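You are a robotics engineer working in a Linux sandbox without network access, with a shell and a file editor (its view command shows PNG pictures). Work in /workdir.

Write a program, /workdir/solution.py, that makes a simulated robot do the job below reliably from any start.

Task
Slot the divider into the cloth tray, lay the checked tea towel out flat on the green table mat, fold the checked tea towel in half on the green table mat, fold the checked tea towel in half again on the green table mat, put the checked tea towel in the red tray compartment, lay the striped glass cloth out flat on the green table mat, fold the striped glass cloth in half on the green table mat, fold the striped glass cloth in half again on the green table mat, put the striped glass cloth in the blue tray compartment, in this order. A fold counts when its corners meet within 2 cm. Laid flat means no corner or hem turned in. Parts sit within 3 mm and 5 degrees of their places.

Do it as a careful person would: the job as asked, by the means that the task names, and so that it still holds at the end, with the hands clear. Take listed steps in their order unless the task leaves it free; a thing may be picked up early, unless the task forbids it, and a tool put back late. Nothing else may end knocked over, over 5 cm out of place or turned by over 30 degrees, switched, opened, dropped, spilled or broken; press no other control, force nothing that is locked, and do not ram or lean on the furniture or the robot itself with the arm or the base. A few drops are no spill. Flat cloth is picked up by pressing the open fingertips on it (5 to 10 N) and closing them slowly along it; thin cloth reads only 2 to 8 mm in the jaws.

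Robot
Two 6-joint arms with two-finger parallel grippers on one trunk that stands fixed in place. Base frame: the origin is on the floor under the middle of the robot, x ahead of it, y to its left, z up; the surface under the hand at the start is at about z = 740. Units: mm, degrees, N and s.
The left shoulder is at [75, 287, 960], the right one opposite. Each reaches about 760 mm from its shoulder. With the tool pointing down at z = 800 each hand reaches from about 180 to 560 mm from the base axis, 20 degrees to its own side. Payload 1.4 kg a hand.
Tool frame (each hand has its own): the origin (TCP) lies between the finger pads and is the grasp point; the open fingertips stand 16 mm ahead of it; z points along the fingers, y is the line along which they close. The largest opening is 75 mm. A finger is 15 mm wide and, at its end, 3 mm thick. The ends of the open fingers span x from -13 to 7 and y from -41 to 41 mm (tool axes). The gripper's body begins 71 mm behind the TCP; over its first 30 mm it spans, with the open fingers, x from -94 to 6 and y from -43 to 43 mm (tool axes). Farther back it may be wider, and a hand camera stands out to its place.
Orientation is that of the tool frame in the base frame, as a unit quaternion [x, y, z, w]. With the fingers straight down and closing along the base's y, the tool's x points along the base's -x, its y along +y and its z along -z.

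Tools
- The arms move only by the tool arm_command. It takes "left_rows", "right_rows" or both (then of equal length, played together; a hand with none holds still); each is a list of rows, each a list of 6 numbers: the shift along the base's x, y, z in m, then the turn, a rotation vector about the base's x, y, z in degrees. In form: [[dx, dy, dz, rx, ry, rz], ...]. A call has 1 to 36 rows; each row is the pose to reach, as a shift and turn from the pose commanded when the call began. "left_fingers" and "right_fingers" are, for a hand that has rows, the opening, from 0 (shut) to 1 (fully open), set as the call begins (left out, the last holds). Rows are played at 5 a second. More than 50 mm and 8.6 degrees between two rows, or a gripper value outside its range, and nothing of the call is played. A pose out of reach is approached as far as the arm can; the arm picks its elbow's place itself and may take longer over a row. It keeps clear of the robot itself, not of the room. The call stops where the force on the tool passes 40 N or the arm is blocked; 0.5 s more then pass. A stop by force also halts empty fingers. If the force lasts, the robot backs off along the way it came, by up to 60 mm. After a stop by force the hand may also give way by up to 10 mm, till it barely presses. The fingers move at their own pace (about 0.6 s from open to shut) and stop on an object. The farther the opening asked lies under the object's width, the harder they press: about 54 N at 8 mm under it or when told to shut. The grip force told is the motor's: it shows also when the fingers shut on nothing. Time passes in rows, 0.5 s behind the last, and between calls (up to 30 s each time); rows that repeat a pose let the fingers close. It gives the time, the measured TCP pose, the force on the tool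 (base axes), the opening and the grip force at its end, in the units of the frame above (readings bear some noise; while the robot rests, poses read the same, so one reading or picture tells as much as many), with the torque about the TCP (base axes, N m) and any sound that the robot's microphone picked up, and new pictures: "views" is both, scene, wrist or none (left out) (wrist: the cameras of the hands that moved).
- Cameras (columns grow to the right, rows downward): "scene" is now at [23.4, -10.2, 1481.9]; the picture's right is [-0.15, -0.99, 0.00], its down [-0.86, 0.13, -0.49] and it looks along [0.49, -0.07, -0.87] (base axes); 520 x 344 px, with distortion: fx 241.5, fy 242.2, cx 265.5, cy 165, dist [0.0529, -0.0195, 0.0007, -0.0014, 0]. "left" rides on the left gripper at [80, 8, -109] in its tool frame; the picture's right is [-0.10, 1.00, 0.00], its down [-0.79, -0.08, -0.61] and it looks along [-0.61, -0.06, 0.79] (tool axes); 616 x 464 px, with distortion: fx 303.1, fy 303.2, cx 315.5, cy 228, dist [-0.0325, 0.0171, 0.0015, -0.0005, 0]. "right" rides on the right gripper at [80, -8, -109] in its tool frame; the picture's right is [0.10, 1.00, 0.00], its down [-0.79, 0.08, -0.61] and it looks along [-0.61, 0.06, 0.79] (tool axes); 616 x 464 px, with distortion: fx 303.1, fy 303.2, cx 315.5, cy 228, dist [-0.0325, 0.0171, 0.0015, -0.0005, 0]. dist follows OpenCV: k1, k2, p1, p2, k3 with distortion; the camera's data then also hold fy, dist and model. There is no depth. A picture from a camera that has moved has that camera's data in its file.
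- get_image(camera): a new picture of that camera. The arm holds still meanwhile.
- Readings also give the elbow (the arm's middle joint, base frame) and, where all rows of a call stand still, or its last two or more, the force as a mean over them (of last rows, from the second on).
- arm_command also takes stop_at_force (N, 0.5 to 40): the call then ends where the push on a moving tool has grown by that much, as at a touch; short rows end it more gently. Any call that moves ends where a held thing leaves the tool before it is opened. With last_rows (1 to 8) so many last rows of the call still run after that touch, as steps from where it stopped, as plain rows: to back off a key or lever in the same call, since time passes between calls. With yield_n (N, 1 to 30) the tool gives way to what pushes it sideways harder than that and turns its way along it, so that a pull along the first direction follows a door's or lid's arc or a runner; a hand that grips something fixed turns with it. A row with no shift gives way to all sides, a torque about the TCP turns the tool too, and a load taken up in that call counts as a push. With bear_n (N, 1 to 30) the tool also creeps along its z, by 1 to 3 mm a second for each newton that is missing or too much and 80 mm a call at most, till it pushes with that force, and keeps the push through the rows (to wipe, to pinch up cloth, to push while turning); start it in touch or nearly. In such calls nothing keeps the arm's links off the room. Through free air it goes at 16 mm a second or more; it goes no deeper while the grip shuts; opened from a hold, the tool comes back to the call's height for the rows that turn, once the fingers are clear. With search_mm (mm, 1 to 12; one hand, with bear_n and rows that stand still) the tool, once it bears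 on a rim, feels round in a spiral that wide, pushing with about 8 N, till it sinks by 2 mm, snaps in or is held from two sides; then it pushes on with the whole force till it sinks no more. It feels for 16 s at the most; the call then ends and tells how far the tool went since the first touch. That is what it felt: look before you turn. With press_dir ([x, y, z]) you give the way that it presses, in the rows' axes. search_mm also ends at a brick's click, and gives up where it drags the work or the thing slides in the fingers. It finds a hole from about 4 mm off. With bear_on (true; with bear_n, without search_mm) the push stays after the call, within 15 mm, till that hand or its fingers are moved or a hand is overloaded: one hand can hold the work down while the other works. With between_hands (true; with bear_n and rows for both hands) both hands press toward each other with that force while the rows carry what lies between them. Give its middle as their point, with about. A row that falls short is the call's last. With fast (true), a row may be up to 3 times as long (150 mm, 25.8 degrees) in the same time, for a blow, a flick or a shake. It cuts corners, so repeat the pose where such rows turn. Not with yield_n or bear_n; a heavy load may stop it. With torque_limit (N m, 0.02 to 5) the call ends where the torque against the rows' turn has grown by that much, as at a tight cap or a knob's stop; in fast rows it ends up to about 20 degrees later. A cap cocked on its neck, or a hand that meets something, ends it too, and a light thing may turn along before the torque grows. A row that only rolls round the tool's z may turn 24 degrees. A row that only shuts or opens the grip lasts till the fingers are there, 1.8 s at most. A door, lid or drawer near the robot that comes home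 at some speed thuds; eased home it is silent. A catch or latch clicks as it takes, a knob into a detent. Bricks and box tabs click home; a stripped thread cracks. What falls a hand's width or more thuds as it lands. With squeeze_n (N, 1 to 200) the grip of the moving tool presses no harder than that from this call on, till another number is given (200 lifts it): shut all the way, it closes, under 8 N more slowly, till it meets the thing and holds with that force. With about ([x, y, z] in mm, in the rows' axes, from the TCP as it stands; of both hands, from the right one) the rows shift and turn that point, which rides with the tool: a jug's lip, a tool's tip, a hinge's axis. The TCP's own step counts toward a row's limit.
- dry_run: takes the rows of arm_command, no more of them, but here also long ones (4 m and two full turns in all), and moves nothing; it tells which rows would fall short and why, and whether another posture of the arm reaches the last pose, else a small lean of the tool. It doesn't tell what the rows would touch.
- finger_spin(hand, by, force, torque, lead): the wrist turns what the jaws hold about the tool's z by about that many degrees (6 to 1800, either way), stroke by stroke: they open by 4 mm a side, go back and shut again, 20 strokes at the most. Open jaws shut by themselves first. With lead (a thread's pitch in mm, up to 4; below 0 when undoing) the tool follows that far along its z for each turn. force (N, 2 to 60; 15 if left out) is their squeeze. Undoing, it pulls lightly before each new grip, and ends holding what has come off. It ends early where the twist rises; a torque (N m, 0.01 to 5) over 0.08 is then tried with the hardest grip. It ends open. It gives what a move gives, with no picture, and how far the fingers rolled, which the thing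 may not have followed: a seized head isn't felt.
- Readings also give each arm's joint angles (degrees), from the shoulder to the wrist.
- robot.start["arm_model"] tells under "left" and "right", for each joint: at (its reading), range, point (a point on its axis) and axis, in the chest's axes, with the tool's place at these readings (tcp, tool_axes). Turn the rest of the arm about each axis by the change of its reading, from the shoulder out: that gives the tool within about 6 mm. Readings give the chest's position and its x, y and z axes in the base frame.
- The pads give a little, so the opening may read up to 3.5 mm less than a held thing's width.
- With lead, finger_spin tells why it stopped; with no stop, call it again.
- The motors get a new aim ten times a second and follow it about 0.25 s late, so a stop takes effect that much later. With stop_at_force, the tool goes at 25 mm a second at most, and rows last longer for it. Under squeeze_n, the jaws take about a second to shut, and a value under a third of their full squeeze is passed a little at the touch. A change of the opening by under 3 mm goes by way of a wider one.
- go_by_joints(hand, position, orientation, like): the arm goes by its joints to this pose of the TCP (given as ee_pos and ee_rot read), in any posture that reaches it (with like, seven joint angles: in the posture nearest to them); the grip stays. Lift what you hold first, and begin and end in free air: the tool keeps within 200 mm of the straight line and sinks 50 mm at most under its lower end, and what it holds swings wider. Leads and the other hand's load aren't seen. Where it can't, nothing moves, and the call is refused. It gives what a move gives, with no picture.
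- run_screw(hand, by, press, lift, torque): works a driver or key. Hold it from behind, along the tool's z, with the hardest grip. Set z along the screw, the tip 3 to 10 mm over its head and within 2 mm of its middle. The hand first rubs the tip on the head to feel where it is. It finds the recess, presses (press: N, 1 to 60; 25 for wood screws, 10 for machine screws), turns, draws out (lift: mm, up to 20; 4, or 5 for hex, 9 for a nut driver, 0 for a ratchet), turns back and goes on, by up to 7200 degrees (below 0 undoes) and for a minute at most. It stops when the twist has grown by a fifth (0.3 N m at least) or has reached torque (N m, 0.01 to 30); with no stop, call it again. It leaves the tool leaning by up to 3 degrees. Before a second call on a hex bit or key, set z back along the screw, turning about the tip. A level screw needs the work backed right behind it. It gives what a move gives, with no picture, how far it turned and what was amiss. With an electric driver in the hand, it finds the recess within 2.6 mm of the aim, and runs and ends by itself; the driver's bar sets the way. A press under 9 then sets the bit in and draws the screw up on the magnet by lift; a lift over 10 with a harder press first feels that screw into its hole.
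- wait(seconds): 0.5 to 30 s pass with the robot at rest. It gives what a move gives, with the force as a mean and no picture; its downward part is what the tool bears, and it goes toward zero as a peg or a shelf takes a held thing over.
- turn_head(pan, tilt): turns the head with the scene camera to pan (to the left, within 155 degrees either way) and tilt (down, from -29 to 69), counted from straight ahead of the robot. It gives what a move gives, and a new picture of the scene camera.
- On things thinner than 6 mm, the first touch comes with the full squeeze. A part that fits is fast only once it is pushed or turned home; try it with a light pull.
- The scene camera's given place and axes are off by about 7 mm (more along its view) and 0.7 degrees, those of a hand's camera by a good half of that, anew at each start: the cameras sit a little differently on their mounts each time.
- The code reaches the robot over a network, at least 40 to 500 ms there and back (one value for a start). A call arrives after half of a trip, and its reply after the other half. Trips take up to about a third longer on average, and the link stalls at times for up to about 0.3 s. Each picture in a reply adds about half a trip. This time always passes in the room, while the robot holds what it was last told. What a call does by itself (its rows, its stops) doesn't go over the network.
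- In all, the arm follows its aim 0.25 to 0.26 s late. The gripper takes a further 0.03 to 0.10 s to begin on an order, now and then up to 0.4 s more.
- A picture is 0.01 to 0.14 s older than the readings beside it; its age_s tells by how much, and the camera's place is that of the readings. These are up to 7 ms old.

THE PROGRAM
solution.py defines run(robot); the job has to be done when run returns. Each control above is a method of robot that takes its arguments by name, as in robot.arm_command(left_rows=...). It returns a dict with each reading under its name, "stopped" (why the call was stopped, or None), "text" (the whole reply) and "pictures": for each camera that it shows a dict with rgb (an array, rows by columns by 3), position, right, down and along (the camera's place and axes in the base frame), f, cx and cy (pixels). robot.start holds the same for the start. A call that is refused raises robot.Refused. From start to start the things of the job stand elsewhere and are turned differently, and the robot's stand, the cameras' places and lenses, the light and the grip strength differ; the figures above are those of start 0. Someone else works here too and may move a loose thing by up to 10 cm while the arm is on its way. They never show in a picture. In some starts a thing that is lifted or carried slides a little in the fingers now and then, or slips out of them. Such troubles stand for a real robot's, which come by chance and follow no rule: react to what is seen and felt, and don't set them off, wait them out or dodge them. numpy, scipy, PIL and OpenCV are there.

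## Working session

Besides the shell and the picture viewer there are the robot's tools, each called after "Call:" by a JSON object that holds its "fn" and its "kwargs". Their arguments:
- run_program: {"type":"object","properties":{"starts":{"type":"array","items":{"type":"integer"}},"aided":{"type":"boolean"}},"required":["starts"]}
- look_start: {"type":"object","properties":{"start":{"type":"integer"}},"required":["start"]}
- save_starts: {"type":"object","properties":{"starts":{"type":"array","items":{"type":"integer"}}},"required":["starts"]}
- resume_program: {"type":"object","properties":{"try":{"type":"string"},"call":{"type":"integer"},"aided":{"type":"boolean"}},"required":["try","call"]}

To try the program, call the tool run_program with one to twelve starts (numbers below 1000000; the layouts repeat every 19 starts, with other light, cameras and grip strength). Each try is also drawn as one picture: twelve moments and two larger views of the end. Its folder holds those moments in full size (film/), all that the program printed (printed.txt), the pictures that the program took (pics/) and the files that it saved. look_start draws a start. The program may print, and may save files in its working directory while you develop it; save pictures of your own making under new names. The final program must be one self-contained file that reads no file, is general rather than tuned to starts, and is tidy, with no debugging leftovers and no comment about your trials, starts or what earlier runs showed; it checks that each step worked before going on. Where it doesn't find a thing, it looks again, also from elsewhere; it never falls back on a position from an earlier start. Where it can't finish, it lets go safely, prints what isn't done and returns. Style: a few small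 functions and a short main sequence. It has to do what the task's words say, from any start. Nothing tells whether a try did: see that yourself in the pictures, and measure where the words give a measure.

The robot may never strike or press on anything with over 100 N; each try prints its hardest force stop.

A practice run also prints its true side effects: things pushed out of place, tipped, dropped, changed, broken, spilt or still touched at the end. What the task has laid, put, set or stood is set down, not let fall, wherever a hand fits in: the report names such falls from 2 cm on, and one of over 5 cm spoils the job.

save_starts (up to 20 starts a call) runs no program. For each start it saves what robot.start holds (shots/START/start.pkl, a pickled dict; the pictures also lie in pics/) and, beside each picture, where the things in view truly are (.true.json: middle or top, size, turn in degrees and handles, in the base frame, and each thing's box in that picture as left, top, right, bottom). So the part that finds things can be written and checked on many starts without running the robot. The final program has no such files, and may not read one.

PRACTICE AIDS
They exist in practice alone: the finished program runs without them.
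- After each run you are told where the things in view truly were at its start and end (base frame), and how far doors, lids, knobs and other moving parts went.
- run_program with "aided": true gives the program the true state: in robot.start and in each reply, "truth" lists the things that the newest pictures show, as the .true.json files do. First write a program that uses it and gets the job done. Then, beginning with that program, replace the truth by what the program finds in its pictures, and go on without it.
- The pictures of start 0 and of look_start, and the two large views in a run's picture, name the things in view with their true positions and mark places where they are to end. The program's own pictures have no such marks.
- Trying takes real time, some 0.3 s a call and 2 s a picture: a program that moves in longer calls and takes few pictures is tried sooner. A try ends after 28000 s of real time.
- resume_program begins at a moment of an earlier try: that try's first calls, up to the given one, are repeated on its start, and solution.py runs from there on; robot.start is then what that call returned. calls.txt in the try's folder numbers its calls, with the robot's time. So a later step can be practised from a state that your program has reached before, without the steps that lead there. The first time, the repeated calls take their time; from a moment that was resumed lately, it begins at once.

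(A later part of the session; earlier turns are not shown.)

```bash
cd /workdir && cat dev/p4_fold.py dev/p5_job.py
```

```text
# ---------------------------------------------------------------- handling cloth

FAR, NEAR = [1, 0], [2, 3]                          # pairs of corners, the left one first


def tip(xy, height, axes, push=0.0):
    """A pose given by its fingertips and their height over the mat."""
    return at(xy, MAT_Z + height) - axes @ TIP, axes, push


def stance(arm, xy, yaw=None, lean=0):
    """The most upright axes, from that lean on, with both fingertips level that reach a spot on the table."""
    for tried in range(lean, 48, 3):
        axes = facing(arm.bearing(xy) if yaw is None else yaw, tried)
        if arm.reaches(*tip(xy, 0, axes)[:2]):
            return axes
    raise Mishap("a spot on the cloth is out of reach")


def touch(rig, spots, opening, push):
    """Sets the open fingertips of {arm: (xy, axes)} on the cloth."""
    rig.move({arm: [tip(xy, 75, axes), tip(xy, 25, axes)] for arm, (xy, axes) in spots.items()},
             fingers=dict.fromkeys(spots, opening), squeeze_n=200)
    rig.move({arm: [tip(xy, 8, axes)] for arm, (xy, axes) in spots.items()}, speed=50, hold=1)
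    aims = {arm: xy + (arm.aim[0] - arm.pose[0])[:2] for arm, (xy, _) in spots.items()}
    rig.move({arm: [tip(aims[arm], 2, axes, push)] for arm, (_, axes) in spots.items()}, speed=50, hold=1)


def check_hold(arms):
    if any(arm.width < 0.45 for arm in arms):
        raise Mishap("the fingers hold no cloth")


def pinch(rig, spots, opening=50):
    """Bunches the cloth between the fingers."""
    for push in (7, 10):
        touch(rig, spots, opening, push)
        rig.grip(dict.fromkeys(spots, 0), squeeze=6, rows=6)
        rig.grip(dict.fromkeys(spots, 0), squeeze=50)
        spots = {arm: spot for arm, spot in spots.items() if arm.width < 1}
        if not spots:
            return
        rig.grip(dict.fromkeys(spots, opening))
    raise Mishap("the fingers catch too little cloth")


def sweep_off(rig, arms, way):
    """Eases the fingers open and draws them off a fold, upwards and along `way`."""
    poses = {arm: arm.aim for arm in arms}
    for ahead, height, opening, speed in ((6, 0, 18, 30), (36, 22, 18, 60), (42, 60, 45, 100)):
        rig.move({arm: [(place + at(ahead * way, height), axes)] for arm, (place, axes) in poses.items()},
                 speed=speed, hold=int(height == 0), fingers=dict.fromkeys(arms, opening))


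def unpinch(rig, spots, opening, ways):
    """Presses the pinches of {arm: (xy, axes)} down and opens them out along their ways."""
    rig.move({arm: [tip(xy, 1, axes, 5)] for arm, (xy, axes) in spots.items()}, speed=50, hold=1)
    rig.move({arm: [tip(xy + ways[arm], 1, axes, 5)] for arm, (xy, axes) in spots.items()},
             speed=120, hold=3, fingers=dict.fromkeys(spots, opening), squeeze_n=200)


def inset(corners, k, depth):
    return corners[k] + depth * (unit(corners[(k + 1) % 4] - corners[k]) + unit(corners[k - 1] - corners[k]))


def fetch(rig, corners, goal, lift):
    """Draws the cloth towards the goal by its leading corner, lifted or under the fingertips, along its diagonal at the last."""
    k = ((goal - goal.mean(0)) @ (goal.mean(0) - corners.mean(0))).argmax()
    start, end = inset(corners, k, 22 if lift else 16), inset(goal, k, 20 if lift else 10)
    bend = np.array([start[0], end[1] + np.clip(start[1] - end[1], *np.multiply([-0.8, 0.8], abs(end[0] - start[0])))])
    way = np.vstack([np.linspace(start, bend, 5), np.linspace(bend, end, 7)[1:]])
    arm = rig.left if np.linalg.norm(start - rig.right.points[0, :2]) > 590 else rig.right
    way = [xy for xy in way if np.linalg.norm(xy - arm.points[0, :2]) < 620] or [start]
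    axes = stance(arm, start)
    if not lift:
        touch(rig, {arm: (start, axes)}, 8, 5)
        rig.move({arm: [tip(xy, 0, axes, 5) for xy in way]}, speed=110, hold=1)
        rig.move({arm: [raised(arm.pose, 40)]}, speed=100)
        return
    pinch(rig, {arm: (start, axes)})
    rig.move({arm: [tip(start, 20, axes)] + [tip(xy, 25, axes) for xy in way] + [tip(way[-1], 4, axes)]}, speed=150, hold=1)
    rig.grip({arm: 40})


def stroke(rig, ways, push=4):
    """Slides the cloth under the fingertips, {arm: (from, to)}."""
    axes = {arm: stance(arm, max(way, key=lambda xy: np.linalg.norm(xy - arm.points[0, :2])), arm.bearing(way[0]))
            for arm, way in ways.items()}
    touch(rig, {arm: (way[0], axes[arm]) for arm, way in ways.items()}, 8, push)
    rig.move({arm: [tip(way[1], 0, axes[arm], push)] for arm, way in ways.items()}, speed=70, hold=1)
    rig.move({arm: [raised(arm.pose, 40)] for arm in ways}, speed=100)


def smooth(rig, corners, goal):
    """Strokes the two corners that are the most amiss to their places, and a little outwards."""
    amiss = goal - corners
    need = np.linalg.norm(amiss, axis=1) + (amiss * (goal - goal.mean(0))).sum(1) / 250
    pair = max((NEAR, FAR, [1, 3], [2, 0]), key=lambda pair: need[pair].sum())
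    stroke(rig, {arm: (inset(corners, k, 12), inset(goal, k, 11) + unit(amiss[k]) * min(4, np.linalg.norm(amiss[k]) / 2)
                       + 7 * unit(goal[k] - goal[other])) for arm, k, other in zip(rig.arms, pair, pair[::-1])})


def hang(rig, corners, goal, pair):
    """Lifts the cloth clear by two neighbouring corners and trails it down flat; by the far ones, in over the table's edge."""
    ahead, depth = unit(goal[0] - goal[3]), np.linalg.norm(goal[0] - goal[3]) - 20
    way, spots, ends = ahead if pair == FAR else -ahead, {}, {}
    for arm, k, other in zip(rig.arms, pair, pair[::-1]):
        along = unit(corners[other] - corners[k])
        inward = left_of(along) * np.sign(left_of(along) @ (corners.mean(0) - corners[k]))
        spots[arm] = (xy := corners[k] + 38 * along + 24 * inward), stance(arm, xy, wrap(heading(inward), 180), 12)
        ends[arm] = goal[k] - 51 * arm.sign * left_of(ahead) - 20 * way

    def carry(*steps, **options):
        rig.move({arm: [tip(xy - back * way, height, facing(heading(ahead), lean)) for back, height, lean in steps]
                  for arm, xy in ends.items()}, **options)
        check_hold(ends)

    pinch(rig, spots, 40)
    rig.move({arm: [raised(arm.aim, 60)] for arm in ends}, speed=100)
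    if pair == FAR:
        carry((0.6 * depth, depth + 40, 20), speed=170)
        carry((depth + 80, depth + 50, 12), (depth + 80, depth - 65, 12), (0.4 * depth, 50, 45), (50, 25, 45), (8, 10, 45), speed=150)
    else:
        carry((0.5 * depth, depth + 40, 12), speed=170)
        carry((depth + 30, depth + 30, 12), (depth, depth - 15, 12), (0.4 * depth, 50, 12), (50, 25, 0), (8, 10, 0), speed=150)
    axes = facing(heading(ahead), 45 if pair == FAR else 0)
    unpinch(rig, {arm: (xy, axes) for arm, xy in ends.items()}, 48, {arm: 22 * arm.sign * left_of(ahead) + 4 * way for arm in ends})
    rig.move({arm: [raised(arm.pose, 25), raised(arm.pose, 70)] for arm in ends}, speed=100, fingers=dict.fromkeys(ends, 60))


def slide(rig, start, end):
    """Slides the folded cloth over the mat under the right hand's spread fingertips, from one (xy, yaw) to another."""
    arm = rig.right
    axes = stance(arm, max(start[0], end[0], key=lambda xy: np.linalg.norm(xy - arm.points[0, :2])), end[1])
    touch(rig, {arm: (start[0], turn([0, 0, start[1] - end[1]]) @ axes)}, 70, 4)
    rig.move({arm: [tip(end[0] + 5 * unit(end[0] - start[0]), 2, axes, 4)]}, speed=65, hold=1)
    rig.move({arm: [raised(arm.pose, 50)]}, speed=100)


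def turn_round(rig, corners, middle):
    """Turns the cloth a quarter turn to the left under one fingertip of each hand, and brings its middle to a place."""
    start, ways = corners.mean(0), {}
    angle = rig.mat_yaw + 90 - yaw_of(corners)
    for arm, k in zip(rig.arms, (1, 3)):
        spoke, ways[arm] = (corners[k] - start) * DBG.spoke, []
        for share in np.linspace(0, 1.03, 7):
            xy = start + (middle - start) * min(1, 2 * share) + turn([0, 0, angle * share])[:2, :2] @ spoke
            ways[arm].append((xy, arm.leaned(at(xy, MAT_Z + 16), facing(angle * (share - 0.5) - 25 * arm.sign))))
    touch(rig, {arm: way[0] for arm, way in ways.items()}, 8, 4)
    rig.move({arm: [tip(xy, 0, axes, 4) for xy, axes in way[1:]] for arm, way in ways.items()}, speed=70, hold=1)
    rig.move({arm: [raised(arm.pose, 40)] for arm in ways}, speed=100)


def inwards(arm, yaw, roll, slope=44, swing=0):
    """Axes that point at the other hand and down; from roll 0 to 180 the camera goes from the far to the near side."""
    return facing(yaw - arm.sign * (90 - swing), 90 - slope) @ turn([0, 0, -arm.sign * (roll - 90)])


def lower_tip(xy, height, axes, opening=0):
    """A pose given by the tip of its lower finger."""
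    return tip(xy, height, axes)[0] + axes[:, 1] * np.sign(axes[2, 1]) * opening / 2, axes


def scoop(rig, spots):
    """Brings a finger of each hand up under the corners that jut over the table's edge, at {arm: xy}, and grips all layers."""
    yaw, grips = rig.edge[1], {}

    def pose(arm, ahead, aside, height, opening, roll):
        xy = spots[arm] + ahead * towards(yaw) + arm.sign * aside * towards(yaw + 90)
        return lower_tip(xy, height, inwards(arm, yaw, grips[arm][0] + roll, swing=grips[arm][1]), opening)

    def go(*steps, **options):
        rig.move({arm: [pose(arm, *step) for step in steps] for arm in spots}, fingers=dict.fromkeys(spots, steps[-1][3]), **options)
        DBG.scooped(rig, spots)  #DBG

    for arm in spots:
        for grips[arm] in ((40, 0), (46, 0), (52, -5), (58, -12)):
            if rig.can_follow(arm, [pose(arm, 30, 65, 100, 62, 30), pose(arm, -12, 45, -10, 62, 0), pose(arm, -8, 0, -10, 52, 0)]):
                break
        DBG.say("GRIP", arm.side, grips[arm])  #DBG
    go((30, 65, 100, 72, 30), (-8, 48, 10, 72, 3), squeeze_n=200, hold=1)
    go((-7, 40, -27, 72, 0), (-4, 4, -27, 72, 0), speed=50)
    go((-4, 2, -14, 62, 0), speed=40)
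    go((-3, 0, -2, 52, 0), speed=40)
    go((-2, 0, 4, 30, 14), hold=1)
    go((-1, 0, 6, 0, 28), hold=3, squeeze_n=50)
    go((30, 0, 60, 0, 35), speed=80, hold=1)
    DBG.say("SCOOP", [a.width for a in spots])  #DBG


def corner_seen(view, guess, ahead, outward):
    """The cloth's corner on the mat that lies within 5 cm of the guess, or None."""
    plan = Plan(view, step=0.7, box=(guess[0] - 50, guess[0] + 50, guess[1] - 35, guess[1] + 35))
    mask = blobs(ndi.binary_opening(~is_green(plan.rgb) & plan.seen, iterations=2), 400)
    mask &= (plan.places - guess) @ outward > -25
    places = plan.places[mask]
    corner = places[(places @ (ahead + 1.5 * outward)).argmax()] if len(places) else None
    DBG.corner(plan, mask, guess, corner)  #DBG
    return corner if corner is not None and (np.abs(corner - guess) < [45, 30]).all() else None


def fold(rig, shape, size):
    """Takes the cloth's near corners at the table's edge and turns them over on to the far ones."""
    (point, yaw), along = rig.edge, towards(yaw_of(shape.corners))
    drag = max(0.0, size[0] - 300)          # a long cloth is drawn nearer, within reach
    starts, grips, targets = {}, {}, dict(zip(rig.arms, shape.corners[FAR] - drag * along))
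    for arm, side, depth in zip(rig.arms, shape.span(point + 10 * towards(yaw), point + 10 * towards(yaw) + towards(yaw - 90)), (24, 22)):
        starts[arm] = side - 10 * towards(yaw) - arm.sign * depth * towards(yaw + 90)
        jut = np.linalg.norm(shape.span(starts[arm], starts[arm] + along)[0] - starts[arm])
        grips[arm] = (jut + DBG.o[0]) * along + arm.sign * (depth + DBG.o[1]) * left_of(along)
        DBG.say("JUT", jut, starts[arm], targets[arm])  #DBG

    def carry(*steps, opening=0, **options):
        rig.move({arm: [lower_tip(xy + (targets[arm] - grips[arm] - xy) * share + arm.sign * out * left_of(along), height,
                                  inwards(arm, heading(along), roll, slope), opening) for share, out, height, roll, slope in steps]
                  for arm, xy in starts.items()}, fingers=dict.fromkeys(starts, opening), **options)
        if not opening:
            check_hold(starts)

    scoop(rig, starts)
    top = 0.39 * size[0]
    carry((0.12, 0, top + 0.7 * drag, 80, 42) if drag else (0.25, 0, 0.8 * top, 80, 42), (0.5, 0, top, 110, 42),
          (0.74, 0, 0.6 * top, 150, 40), (0.78, 0, 50, 165, 36), speed=90, hold=2)
    for arm in starts:
        corner = corner_seen(rig.look(arm), targets[arm], along, arm.sign * left_of(along))
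        DBG.say("CORNER", None if corner is None else corner - targets[arm], arm.pose[0] - arm.aim[0])  #DBG
        targets[arm] = targets[arm] if corner is None else corner
    carry((0.97, 0, 28, 168, 36), (1, 0, 11, 172, 36), speed=70, hold=1)
    DBG.landed(rig)  #DBG
    carry((1, 0, 11, 172, 36), opening=18, speed=60, squeeze_n=200)
    carry((1, 0, 11, 172, 36), (1, 18, 10, 172, 36), (1, 38, 10, 172, 36), (1, 50, 50, 172, 36), opening=36, speed=60)


def take_edge(rig, edge, outward, axes, opening):
    """Pinches up a folded edge between a finger on the mat and one on the cloth; gives the spot that is held."""
    arm, spot = rig.right, edge - (opening - 14) * outward

    def tilted(width):
        return turn(min(10, np.degrees(3.2 / width)) * at(left_of(outward), 0)) @ axes

    touch(rig, {arm: (spot + opening / 2 * outward, tilted(opening))}, opening, 7)
    for width in np.arange(opening - 8, 9, -8):         # the finger on the cloth stays put, so that the layers do not roll
        rig.play({arm: [tip(spot + (width / 2 - 4) * outward, 2, tilted(width), 7)]}, hold=1, fingers={arm: width}, squeeze_n=200)
    rig.grip({arm: 0}, squeeze=50)
    rig.move({arm: [tip(spot + 4 * outward, 20, axes)]}, speed=90)
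    return spot + 4 * outward


def draw_in(rig, shape, place, yaw, opening, least):
    """Takes the folded cloth by its right edge, at least so thick, and draws it over the tray's wall to its place."""
    arm, way, outward = rig.right, towards(yaw - 90), towards(yaw_of(shape.corners) - 90)
    back, edge = shape.span(shape.middle, shape.middle + outward)
    end = place + way * (np.linalg.norm(edge - back) / 2 - opening + 20)
    axes = stance(arm, end, yaw)
    first = stance(arm, edge, yaw_of(shape.corners), round(np.degrees(np.arccos(-axes[2, 2]))))
    start = take_edge(rig, edge + 2 * outward, outward, first, opening)
    DBG.say("EDGE", arm.width)  #DBG
    DBG.img("edge", rig.look(arm).rgb[60:260, 175:455])  #DBG
    if arm.width < least:
        rig.move({arm: [tip(start + 6 * outward, 8, first)]}, speed=60)
        sweep_off(rig, [arm], outward)
        raise Mishap("the fingers catch only some of the layers")
    rig.move({arm: [tip(start + 45 * outward, 85, axes), tip(end - 130 * way, 85, axes)]}, speed=90)
    check_hold([arm])
    rig.move({arm: [tip(end - 30 * way, 60, axes), tip(end, 30, axes), tip(end, 14, axes)]}, speed=90, hold=1)
    rig.grip({arm: 22})
    rig.move({arm: [tip(end + 24 * way, 16, axes), tip(end + 26 * way, 75, axes)]}, speed=60)
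# ---------------------------------------------------------------- the job

def see(rig, colour, wide=False):
    """The outline of the cloth of that colour, with the hands out of the way."""
    def finder(view):
        plan = Plan(view)
        mask = cloth_mask(plan, rig.mat, colour)
        DBG.top(view, "top", res=1.6, box=(250, 740, -290, 330))  #DBG
        return None if mask is None else Shape(plan, mask, rig.mat)

    rig.park(wide=wide)
    return search(rig, finder, colour + " cloth", rig.left)


def let_go(rig):
    """Sets down on the mat what the fingers hold, and opens them."""
    tips = {arm: arm.aim[0] + arm.aim[1] @ TIP for arm in rig.arms if 0.45 < arm.width < 15}
    if tips and max(place[2] for place in tips.values()) > MAT_Z + 15:
        middle = np.mean(list(tips.values()), 0)
        shift = np.clip(middle[:2], rig.mat_centre - [60, 60], rig.mat_centre + [-20, 60]) - middle[:2]
        rig.play({arm: [tip(place[:2] + shift / 2, max(place[2] - MAT_Z, 90), facing(0, 12)), tip(place[:2] + shift, 12, facing(0, 24))]
                  for arm, place in tips.items()}, speed=120, hold=1)
    rig.grip(dict.fromkeys(rig.arms, 40))


def attempt(rig, step, *arguments):
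    done = succeeds(step, rig, *arguments)
    if not done:
        let_go(rig)
    return done


def lay_flat(rig, colour, size):
    """Works on the cloth till it lies flat by the mat's near edge; gives its outline."""
    goal = rectangle(rig.mat_centre + ((size[0] - MAT_SIZE[0]) / 2 + 30) * towards(rig.mat_yaw), rig.mat_yaw, size)
    pairs, faults = [FAR, NEAR], []
    for step in range(20):
        shape = see(rig, colour, wide=step == 0)
        corners, short = shape.fit(size)
        placed = np.linalg.norm(corners - goal, axis=1).max() < 20 and within(rig.mat, corners, 4).all()
        fault = max(short.max(), (np.tile(size[::-1], 2) - sides_of(shape.corners)).max())
        DBG.say("flat?", colour, f"on {shape.on_mat:.2f} area {shape.area / np.prod(size):.2f}", short.max(1), sides_of(shape.corners), (corners - goal).mean(0), yaw_of(corners), placed)  #DBG
        if placed and fault < 9 + len(faults):
            return shape
        if shape.on_mat < 0.5:
            attempt(rig, fetch, shape.corners, goal + [0.18 * (goal.mean(0) - shape.middle)[0], size[1] / 3 - 90], size[1] > 300)
        elif len(faults) < 2 or len(faults) < 6 and (fault < 20 or fault < faults[-2] - 10):
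            faults.append(fault)
            attempt(rig, smooth, shape.corners, corners if placed else goal)
        else:
            attempt(rig, hang, shape.corners, goal, pairs[0])
            pairs, faults = pairs[::-1], []
    raise Trouble("it would not lie flat")


def jut_out(rig, colour, shape):
    """Slides the cloth till its near hem juts a little over the table's edge."""
    point, yaw = rig.edge
    ahead, aside, wide = towards(yaw), towards(yaw + 90), sides_of(shape.corners)[2] > 240
    point = point + (20 if wide else 5) * aside
    for _ in range(5):
        lie = yaw_of(shape.corners)
        hem = np.array([shape.span(xy := inset(shape.corners, k, 25), xy + towards(lie))[0] for k in NEAR])
        juts, lie = (point - hem) @ ahead, (lie + heading(hem[1] - hem[0]) + 90) / 2
        DBG.say("JUTS", juts, lie, hem.mean(0))  #DBG
        if np.abs(juts - 22).max() < 5 and abs((hem.mean(0) - point) @ aside) < 12:
            return
        if wide:
            reach = np.linalg.norm(hem[0] - hem[1]) / 2 + 3
            stroke(rig, {arm: (xy + 50 * towards(lie), point + 26 * ahead + arm.sign * reach * aside) for arm, xy in zip(rig.arms, hem)})
        else:
            slide(rig, (hem.mean(0) + 70 * towards(lie), lie), (point + 46 * ahead, yaw))
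        shape.follow(see(rig, colour), rig.mat)


def fold_twice(rig, colour, size):
    """Lays the cloth flat and folds it twice; gives its outline."""
    shape = lay_flat(rig, colour, size)
    DBG.mark(rig, "flat" + colour)  #DBG
    return fold_both(rig, colour, shape, size)


def fold_both(rig, colour, shape, size):
    for _ in range(2):
        if size[1] > size[0]:
            size = size[::-1]
            turn_round(rig, shape.corners, rig.mat[2:].mean(0) + (size[0] / 2 + 18) * towards(rig.mat_yaw) + 15 * towards(rig.mat_yaw + 90))
            shape = see(rig, colour)
            DBG.turned(rig, colour, shape, size)  #DBG
        attempt(rig, jut_out, colour, shape)
        if not attempt(rig, fold, shape, size):
            raise Trouble("a fold failed")
        shape, size = see(rig, colour), (size[0] / 2, size[1])
        DBG.folded(rig, colour, shape, size)  #DBG
    return shape


def put_away(rig, colour, shape, free):
    """Brings the folded cloth level with its compartment and draws it in."""
    rig.park(wide=True)
    tray = search(rig, lambda view: spot_tray(view, rig.mat_yaw, free), "tray", rig.right)
    place, yaw = (tray[0] + tray[1][:, 0] * FLOOR_AT[colour])[:2], heading(tray[1][:, 0])
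    for opening, least in ((56, 2.6), (64, 2.6), (64, 0.5)):
        if abs((shape.middle - place) @ towards(yaw)) > 25 or (shape.middle - place) @ towards(yaw + 90) < 270:
            attempt(rig, slide, (shape.corners.mean(0), yaw_of(shape.corners)), (place + 300 * towards(yaw + 90), yaw))
            shape = see(rig, colour)
        if attempt(rig, draw_in, shape, place, yaw, opening, least):
            break
        shape = see(rig, colour)
    else:
        raise Trouble("it is not in its compartment")
    DBG.over(rig, place, "put")  #DBG


def run(robot):
    robot = DBG.wrap(robot)  #DBG
    rig, left_to_do = Rig(robot), ["the divider", "the checked tea towel", "the striped glass cloth"]
    try:
        rig.park(wide=True)
        find_mat(rig)
        for arm in rig.arms:
            calibrate(rig, arm)
            rig.park(wide=True)
        find_edge(rig)
        rig.park(wide=True)
        DBG.mark(rig, "cal")  #DBG
        slot_divider(rig)
        left_to_do.pop(0)
        for size, free in (((300, 400), ("red", "blue")), ((280, 280), ("blue",))):
            put_away(rig, free[0], fold_twice(rig, free[0], size), free)
            left_to_do.pop(0)
    except Trouble as trouble:
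        let_go(rig)
        print(f"Not done: {', '.join(left_to_do)} ({trouble}).")
        DBG.say("TROUBLE", trouble)  #DBG
    rig.park(wide=True)
```

```bash
cd /workdir && cat dev/p2_divider.py dev/p3_cloth.py
```

```text
# ---------------------------------------------------------------- tray and divider

FLOOR_Z, RIM_Z = 746.0, 780.0
TRAY_INSIDE = (378.0, 238.0)
FLOOR_SIZE, FLOOR_AT = (173.0, 234.0), {"red": 100.5, "blue": -100.5}
DIVIDER = np.array([236.0, 14.0, 52.0])
BOX = np.array([[x, y, z] for x in (-0.5, 0.5) for y in (-0.5, 0.5) for z in (-0.5, 0.5)])


def beyond(view, rays, corners):
    """By about how many pixels the rays pass outside the convex body with these corners."""
    local = (corners - view.place) @ view.axes
    planes = np.cross(local[:, None], local).reshape(-1, 3)
    planes = planes[((planes @ local.T).max(1) < 1e-3) & planes.any(1)]
    return 300 * (rays @ planes.T / np.hypot(planes[:, 0], planes[:, 1])).max(1)


def fit_pose(misfit, pose, spread):
    """The pose near the given one that fits best, and its points' median misfit."""
    def errors(x, scale):
        misses = misfit(*remounted(*pose, x * spread))
        return np.r_[np.sign(misses) * scale * np.sqrt(np.log1p((misses / scale) ** 2) * 40 / len(misses)), x]

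    x = np.zeros(6)
    for scale in (12, 4, 1.5):
        x = least_squares(errors, x, args=(scale,), max_nfev=15).x
    pose = remounted(*pose, x * spread)
    return pose, np.median(np.abs(misfit(*pose)))


def thinned(points, count=250):
    return points[::len(points) // count + 1]


def fit_tray(view, guess, colours=("red", "blue"), divider=None):
    """The tray's pose (middle of its floor) from where its coloured floors meet wood, or None."""
    rays = {}
    for colour in colours:
        points, _, _, outer = outline(view.rgb, blobs(ndi.binary_opening(dyed(view.rgb, colour, 2.1), iterations=2), 300))
        keep = np.linalg.norm(view.ground(points, FLOOR_Z) - (guess[0] + guess[1][:, 0] * FLOOR_AT[colour])[:2], axis=1) < 175
        if divider:
            keep &= beyond(view, view.rays(points), divider[0] + BOX * DIVIDER @ divider[1].T) > 9
        rays[colour] = view.rays(thinned(points[keep & (outer[:, 1] > 1.15 * outer[:, 2])]))
    if sum(map(len, rays.values())) < 60:
        return None

    def misfit(place, axes):
        rim = place + (BOX[::2] * [*TRAY_INSIDE, 0] + UP * (RIM_Z - FLOOR_Z)) @ axes.T
        floors = {c: place + (BOX[::2] * [*FLOOR_SIZE, 0] + [FLOOR_AT[c], 0, 0]) @ axes.T for c in rays}
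        return np.concatenate([np.maximum(beyond(view, rays[c], floors[c]), beyond(view, rays[c], rim)) for c in rays])

    pose, miss = fit_pose(misfit, guess, np.array([10, 10, 1.5, 0.3, 0.3, 3]))
    DBG.say("tray", pose[0], turn_vector(pose[1]), miss)  #DBG
    return pose if miss < 1.5 else None


def spot_tray(view, yaw, colours=("red", "blue")):
    plan, middles = Plan(view, FLOOR_Z, box=(250, 890, -640, -100)), []
    for colour in colours:
        plain = ndi.distance_transform_edt(dyed(plan.rgb, colour, 1.9) & plan.seen) * plan.step > 35
        if not plain.any():
            return None
        middles.append(plan.places[plain].mean(0))
    yaw = heading(middles[0] - middles[1]) if len(middles) == 2 else yaw
    middle = np.mean([m - FLOOR_AT[c] * towards(yaw) for c, m in zip(colours, middles)], 0)
    return fit_tray(view, (at(middle, FLOOR_Z), turn([0, 0, yaw])), colours)


def is_dark_wood(rgb):
    r, g, b = cv2.GaussianBlur(rgb.astype(np.float32), (0, 0), 0.8).transpose(2, 0, 1) + 2
    return (g < 85) & (r > 1.02 * g) & (r < 2 * g) & (r > 1.22 * b) & (g > b)


def off_tray(view, rays, tray):
    shell = tray[0] + (BOX * [TRAY_INSIDE[0] + 12, TRAY_INSIDE[1] + 12, RIM_Z - TABLE_Z] + 14 * UP) @ tray[1].T
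    return beyond(view, rays, shell) > 1.5


def fit_divider(view, guess, spread, tray=None):
    """The divider's pose (its middle) from its dark outline, leaving out what may be the tray's wall; or None."""
    points, _, inner, outer = outline(view.rgb, blobs(ndi.binary_opening(is_dark_wood(view.rgb)), 60), 3.0)
    if len(points) < 40:
        return None
    rays = view.rays(points)
    near = np.abs(beyond(view, rays, guess[0] + BOX * DIVIDER @ guess[1].T)) < 4 + 4500 / np.linalg.norm(guess[0] - view.place)
    rays = thinned(rays[near & (outer.max(1) > 1.25 * inner.max(1)) & (tray is None or off_tray(view, rays, tray))])
    if len(rays) < 40:
        return None
    pose, miss = fit_pose(lambda place, axes: beyond(view, rays, place + BOX * DIVIDER @ axes.T), guess, np.array(spread))
    DBG.say("divider", pose[0], heading(pose[1][:, 0]), pose[1][2, :2] * 57.3, miss, len(rays))  #DBG
    DBG.box(view, rays, pose[0] + BOX * DIVIDER @ pose[1].T)  #DBG
    return pose if miss < 1 + 300 / np.linalg.norm(pose[0] - view.place) else None


def spot_divider(view, tray):
    """The divider where it stands outside the tray."""
    z = TABLE_Z + DIVIDER[2] / 2
    plan = Plan(view, z, 3.0, (280, 880, -600, 200))
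    free = off_tray(view, view.rays(plan.pixels), tray).reshape(plan.seen.shape)
    dark = plan.redraw(is_dark_wood(view.rgb).astype(np.float32)) * free
    cells, best = np.stack(np.mgrid[-52:53, -52:53], -1) * plan.step, (0.35, None, None)
    for yaw in range(-90, 90, 2):
        along, across = np.abs(cells @ towards(yaw)), np.abs(cells @ towards(yaw + 90))
        bar, ring = (along < 130) & (across < 13), (along < 150) & (across < 30)
        score = cv2.filter2D(dark, -1, bar / bar.sum() - 0.5 * (ring & ~bar) / (ring & ~bar).sum())
        if score.max() > best[0]:
            best = score.max(), plan.places.reshape(-1, 2)[score.argmax()], yaw
    DBG.say("bar", best)  #DBG
    return None if best[1] is None else fit_divider(view, (at(best[1], z), turn([0, 0, best[2]])), [8, 8, 0, 0, 0, 3], tray)


# How the hand holds the divider: from above, near the end that its camera sees.
HOLD = np.array([-62.0, 0.0, 19.0]), facing(0, 20)


def joined(pose, relative):
    return pose[0] + pose[1] @ relative[0], pose[1] @ relative[1]


def inverse(pose):
    return -pose[1].T @ pose[0], pose[1].T


def raised(pose, height):
    return pose[0] + height * UP, pose[1]


def take_divider(rig, tray, divider):
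    """Grips the divider; gives its pose, or None."""
    arm = rig.right
    for back, height in ((35, 60), (18, 36)):
        rig.play({arm: [joined(divider, (HOLD[0] + [-back, 0, height], HOLD[1]))]}, hold=2, fingers={arm: 34}, squeeze_n=200)
        divider = fit_divider(rig.look(arm), divider, [8, 8, 0, 0, 0, 3], tray)
        if divider is None:
            return None
    if rig.play({arm: [raised(joined(divider, HOLD), 28), joined(divider, HOLD)]}, speed=60, hold=1):
        return None
    rig.grip({arm: 0}, rows=3)
    return divider if 9 < arm.width < 17 else None


def slot_pose(tray, along=0.0, across=0.0, lift=0.0, tilt=0.0, swing=0.0):
    """A pose of the divider, counted from its seat at the lower corner of the end by the mat."""
    seat, corner = tray[1] @ turn([0, 0, -90]), DIVIDER * [0.5, 0, 0.5]
    axes = seat @ turn([0, 0, swing]) @ turn([0, -tilt, 0])
    return tray[0] + seat @ [along - corner[0], across, lift] + axes @ corner, axes


def slot_state(tray, pose):
    """The five numbers of slot_pose for a pose of the divider."""
    place, axes = joined(inverse(slot_pose(tray)), pose)
    corner = DIVIDER * [0.5, 0, 0.5]
    return np.r_[place + corner - axes @ corner, np.degrees(np.arcsin(axes[2, 0])), heading(axes[:, 0])]


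def wiggle(start, end, swing, rows=18):
    """Slot states from start to end, with a swing about them that dies away."""
    return [np.add(start, np.subtract(end, start) * min(1, 1.3 * k / rows)) + np.multiply(swing, np.sin(k * 1.05) * min(1, (rows - k) / 6))
            for k in range(1, rows + 1)]


def insert_divider(rig, tray):
    """Sets one end of the held divider into its slot, draws it to the wall and lowers the other end."""
    arm, held, rim = rig.right, inverse(HOLD), RIM_Z - FLOOR_Z

    def go(states, **options):
        rig.move({arm: [joined(slot_pose(tray, *state), inverse(held)) for state in states]}, **options)
        DBG.say("slot", np.array(states[-1], float), slot_state(tray, joined(arm.pose, held)))  #DBG
        if arm.width < 9:
            raise Mishap("the divider has left the fingers")
        return slot_state(tray, joined(arm.pose, held))

    rig.move({arm: [raised(arm.aim, max(5.0, RIM_Z + 63 - arm.aim[0][2]))]}, speed=80)
    go([(14, 32, rim + 14, 6, 0)], speed=120, hold=2)
    view = rig.look(arm)
    held = joined(inverse(arm.pose), fit_divider(view, joined(arm.pose, held), [6, 1, 1, 0, 0, 0.5]) or joined(arm.pose, held))
    tray = fit_tray(view, tray, divider=joined(arm.pose, held)) or tray
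    DBG.say("held", joined(HOLD, held)[0], turn_vector(joined(HOLD, held)[1]))  #DBG
    go([(9, 0, rim + 12, 6, 0)], speed=60)
    for short, width in ((9, 4), (13, 7), (24, 4)):
        if go(wiggle((short, 0, rim + 4, 6, 0), (short, 0, 20, 6, 0), (0, width, 0, 0, 0)))[2] < 27:
            break
    else:
        raise Mishap("the divider's end rests on the rim")
    for start, end, width in ((short, -8, short / 5), (5, -5, 5), (6, -5, 9)):
        if go(wiggle((start, 0, 20, 6, 0), (end, 0, 20, 6, 0), (0, width, 0, 0, 0), 12 if end < -5 else 18))[0] < 2.5:
            break
    if go(wiggle((-7, 0, 20, 6, 0), (-7, 0, 14, 0, 0), (0, 0, 0, 0, 1.5)))[3] > 3:
        go(wiggle((-9, 0, 14, 0, 0), (-9, 0, 14, 0, 0), (0, 0, 0, 0, 3)))
    _, _, lift, tilt, _ = go([(0, 0, -7, 0, 0)], speed=30, hold=2)
    rig.look(arm)  #DBG
    if lift > 16 or tilt > 1.6:
        raise Mishap("the divider does not go down")


def divider_is_seated(rig, tray):
    arm = rig.right
    rig.play({arm: [(at(tray[0][:2] - [40, 0], 880), facing(0, 12))]}, hold=2)
    view = rig.look(arm)
    tray = fit_tray(view, tray, divider=slot_pose(tray)) or tray
    seen = fit_divider(view, slot_pose(tray), [0, 0, 5, 0, 3, 0])
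    return seen is not None and -9 < seen[0][2] - slot_pose(tray)[0][2] < 2 and abs(seen[1][2, 0]) < 0.025


def succeeds(step, *arguments):
    try:
        step(*arguments)
    except Mishap as mishap:
        print(f"{step.__name__}: {mishap}")
        DBG.say("MISHAP", step.__name__, mishap)  #DBG
        return False
    return True


def slot_divider(rig):
    arm = rig.right
    for _ in range(5):
        tray = search(rig, lambda view: spot_tray(view, rig.mat_yaw), "tray", arm)
        stand = take_divider(rig, tray, search(rig, lambda view: spot_divider(view, tray), "divider", arm))
        if stand and not any(succeeds(insert_divider, rig, tray) for _ in range(3) if arm.width > 9) and arm.width > 9:
            rig.play({arm: [raised(arm.aim, RIM_Z + 85 - arm.aim[0][2]), raised(joined(stand, HOLD), 80), raised(joined(stand, HOLD), -2)]},
                     speed=80, hold=2)
        rig.grip({arm: 34})
        rig.play({arm: [raised(arm.aim, 60)]})
        seated = stand and divider_is_seated(rig, tray)
        rig.park(wide=True)
        if seated:
            return
    raise Trouble("the divider would not go into its slot")
# ---------------------------------------------------------------- seeing cloth

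def closed(mask, radius):
    return ndi.distance_transform_edt(ndi.distance_transform_edt(~mask) <= radius) > radius


def cloth_mask(plan, mat, colour):
    """The cloth of that colour: on the mat all that is not green, beside it what its pattern spans."""
    beside_tray = (plan.places - mat[0]) @ unit(mat[1] - mat[0]) > -30
    own = blobs(dyed(plan.rgb, colour) & beside_tray, 60 / plan.step ** 2)
    other = blobs(dyed(plan.rgb, "blue" if colour == "red" else "red") & beside_tray, 60 / plan.step ** 2)
    mask = closed(own, 24 / plan.step) | within(mat, plan.places, 4) & ~is_green(plan.rgb) & plan.seen
    if other.any():
        mask &= ndi.distance_transform_edt(~own) < ndi.distance_transform_edt(~other)
    labels, count = ndi.label(ndi.binary_opening(mask, iterations=2))
    votes = np.bincount(labels[own], minlength=count + 2)[1:]
    return ndi.binary_fill_holes(labels == 1 + votes.argmax()) if votes.max() * plan.step ** 2 > 1500 else None


def four_corners(border):
    """The widest quadrangle within a border, anticlockwise, with blurred corners sharpened."""
    hull = cv2.convexHull(border.astype(np.float32))[:, 0].astype(float)
    cross = hull[:, None, 0] * hull[:, 1] - hull[:, None, 1] * hull[:, 0]
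    areas = cross[:, :, None] + cross[None] + cross.T[:, None]
    i, j = np.unravel_index(np.ptp(areas, axis=2).argmax(), cross.shape)
    corners = hull[[i, areas[i, j].argmin(), j, areas[i, j].argmax()]]
    sharp = corners.copy()
    for k, corner in enumerate(corners):
        distances, lines = np.linalg.norm(border - corner, axis=1), []
        sides = [unit(corners[(k + turn_by) % 4] - corner) for turn_by in (-1, 1)]
        for side, other in (sides, sides[::-1]):
            run = border[(distances > 10) & (distances < 45) & ((border - corner) @ (side - other) > 0)]
            if len(run) > 5:
                normal = np.linalg.svd(run - run.mean(0))[2][1]
                lines.append(np.r_[normal, normal @ run.mean(0)])
        if len(lines) == 2:
            meeting = np.linalg.lstsq(np.array(lines)[:, :2], np.array(lines)[:, 2], rcond=None)[0]
            if np.linalg.norm(meeting - corner) < 8:
                sharp[k] = meeting
    return sharp


def matched(corners, goal):
    """The corners in the order of the goal's."""
    return max((np.roll(corners, k, 0) for k in range(4)), key=lambda c: ((c - c.mean(0)) * (goal - goal.mean(0))).sum())


def yaw_of(corners):
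    return heading(corners[0] + corners[1] - corners[2] - corners[3] - left_of(corners[1] + corners[2] - corners[0] - corners[3]))


def sides_of(corners):
    """Lengths of the far, left, near and right sides."""
    return np.linalg.norm(np.roll(corners, -1, 0) - corners, axis=1)


class Shape:
    """A cloth's outline on the table; its corners run anticlockwise from the far right one."""

    def __init__(self, plan, mask, mat):
        self.border, self.area = plan.border(mask), mask.sum() * plan.step ** 2
        self.middle, self.on_mat = plan.places[mask].mean(0), within(mat, plan.places[mask]).mean()
        self.corners = matched(four_corners(self.border), mat)

    def depths(self, points):
        """How far the points lie inside the outline."""
        return np.array([cv2.pointPolygonTest(self.border.astype(np.float32), tuple(map(float, p)), True) for p in points])

    def fit(self, size):
        """The rectangle of that size that hugs the outline best, and by how much each side falls short of it."""
        def outside(pose):
            local = (self.border[::3] - pose[:2]) @ np.array([towards(pose[2]), towards(pose[2] + 90)]).T
            return (np.abs(local) - np.divide(size, 2)).max(1)

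        pose = least_squares(lambda x: np.where((d := outside(x)) > 0, d, -3 * np.log1p(np.abs(d) / 3)),
                             np.r_[self.corners.mean(0), yaw_of(self.corners)], diff_step=None, x_scale=[1, 1, 0.3]).x
        corners = rectangle(pose, pose[2], size)
        return corners, np.array([-self.depths(np.linspace(corners[k], corners[(k + 1) % 4], 25)) for k in range(4)])

    def span(self, a, b):
        """Where the line through two points leaves the cloth."""
        along = unit(b - a)
        reach = ((self.border - a) @ along)[np.abs((self.border - a) @ left_of(along)) < 10]
        return a + along * (reach.min() + 2), a + along * (reach.max() - 2)

    def follow(self, later, mat):
        """Shifts and turns this outline on to the part of a later one that lies on the mat."""
        seen, tree = later.border[within(mat, later.border, 8)][::2], cKDTree(self.border)
        here, there = self.corners[:2].mean(0), later.corners[:2].mean(0)
        x = minimize(lambda x: np.hypot(tree.query(here + (seen - there - x[:2]) @ turn([0, 0, x[2]])[:2, :2])[0], 2).mean(),
                     np.zeros(3), method="Nelder-Mead", options={"initial_simplex": np.eye(4, 3) * 3, "xatol": 0.1, "fatol": 0.01}).x
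        self.border, self.corners, self.middle = (there + x[:2] + (points - here) @ turn([0, 0, x[2]])[:2, :2].T
                                                  for points in (self.border, self.corners, self.middle))
```

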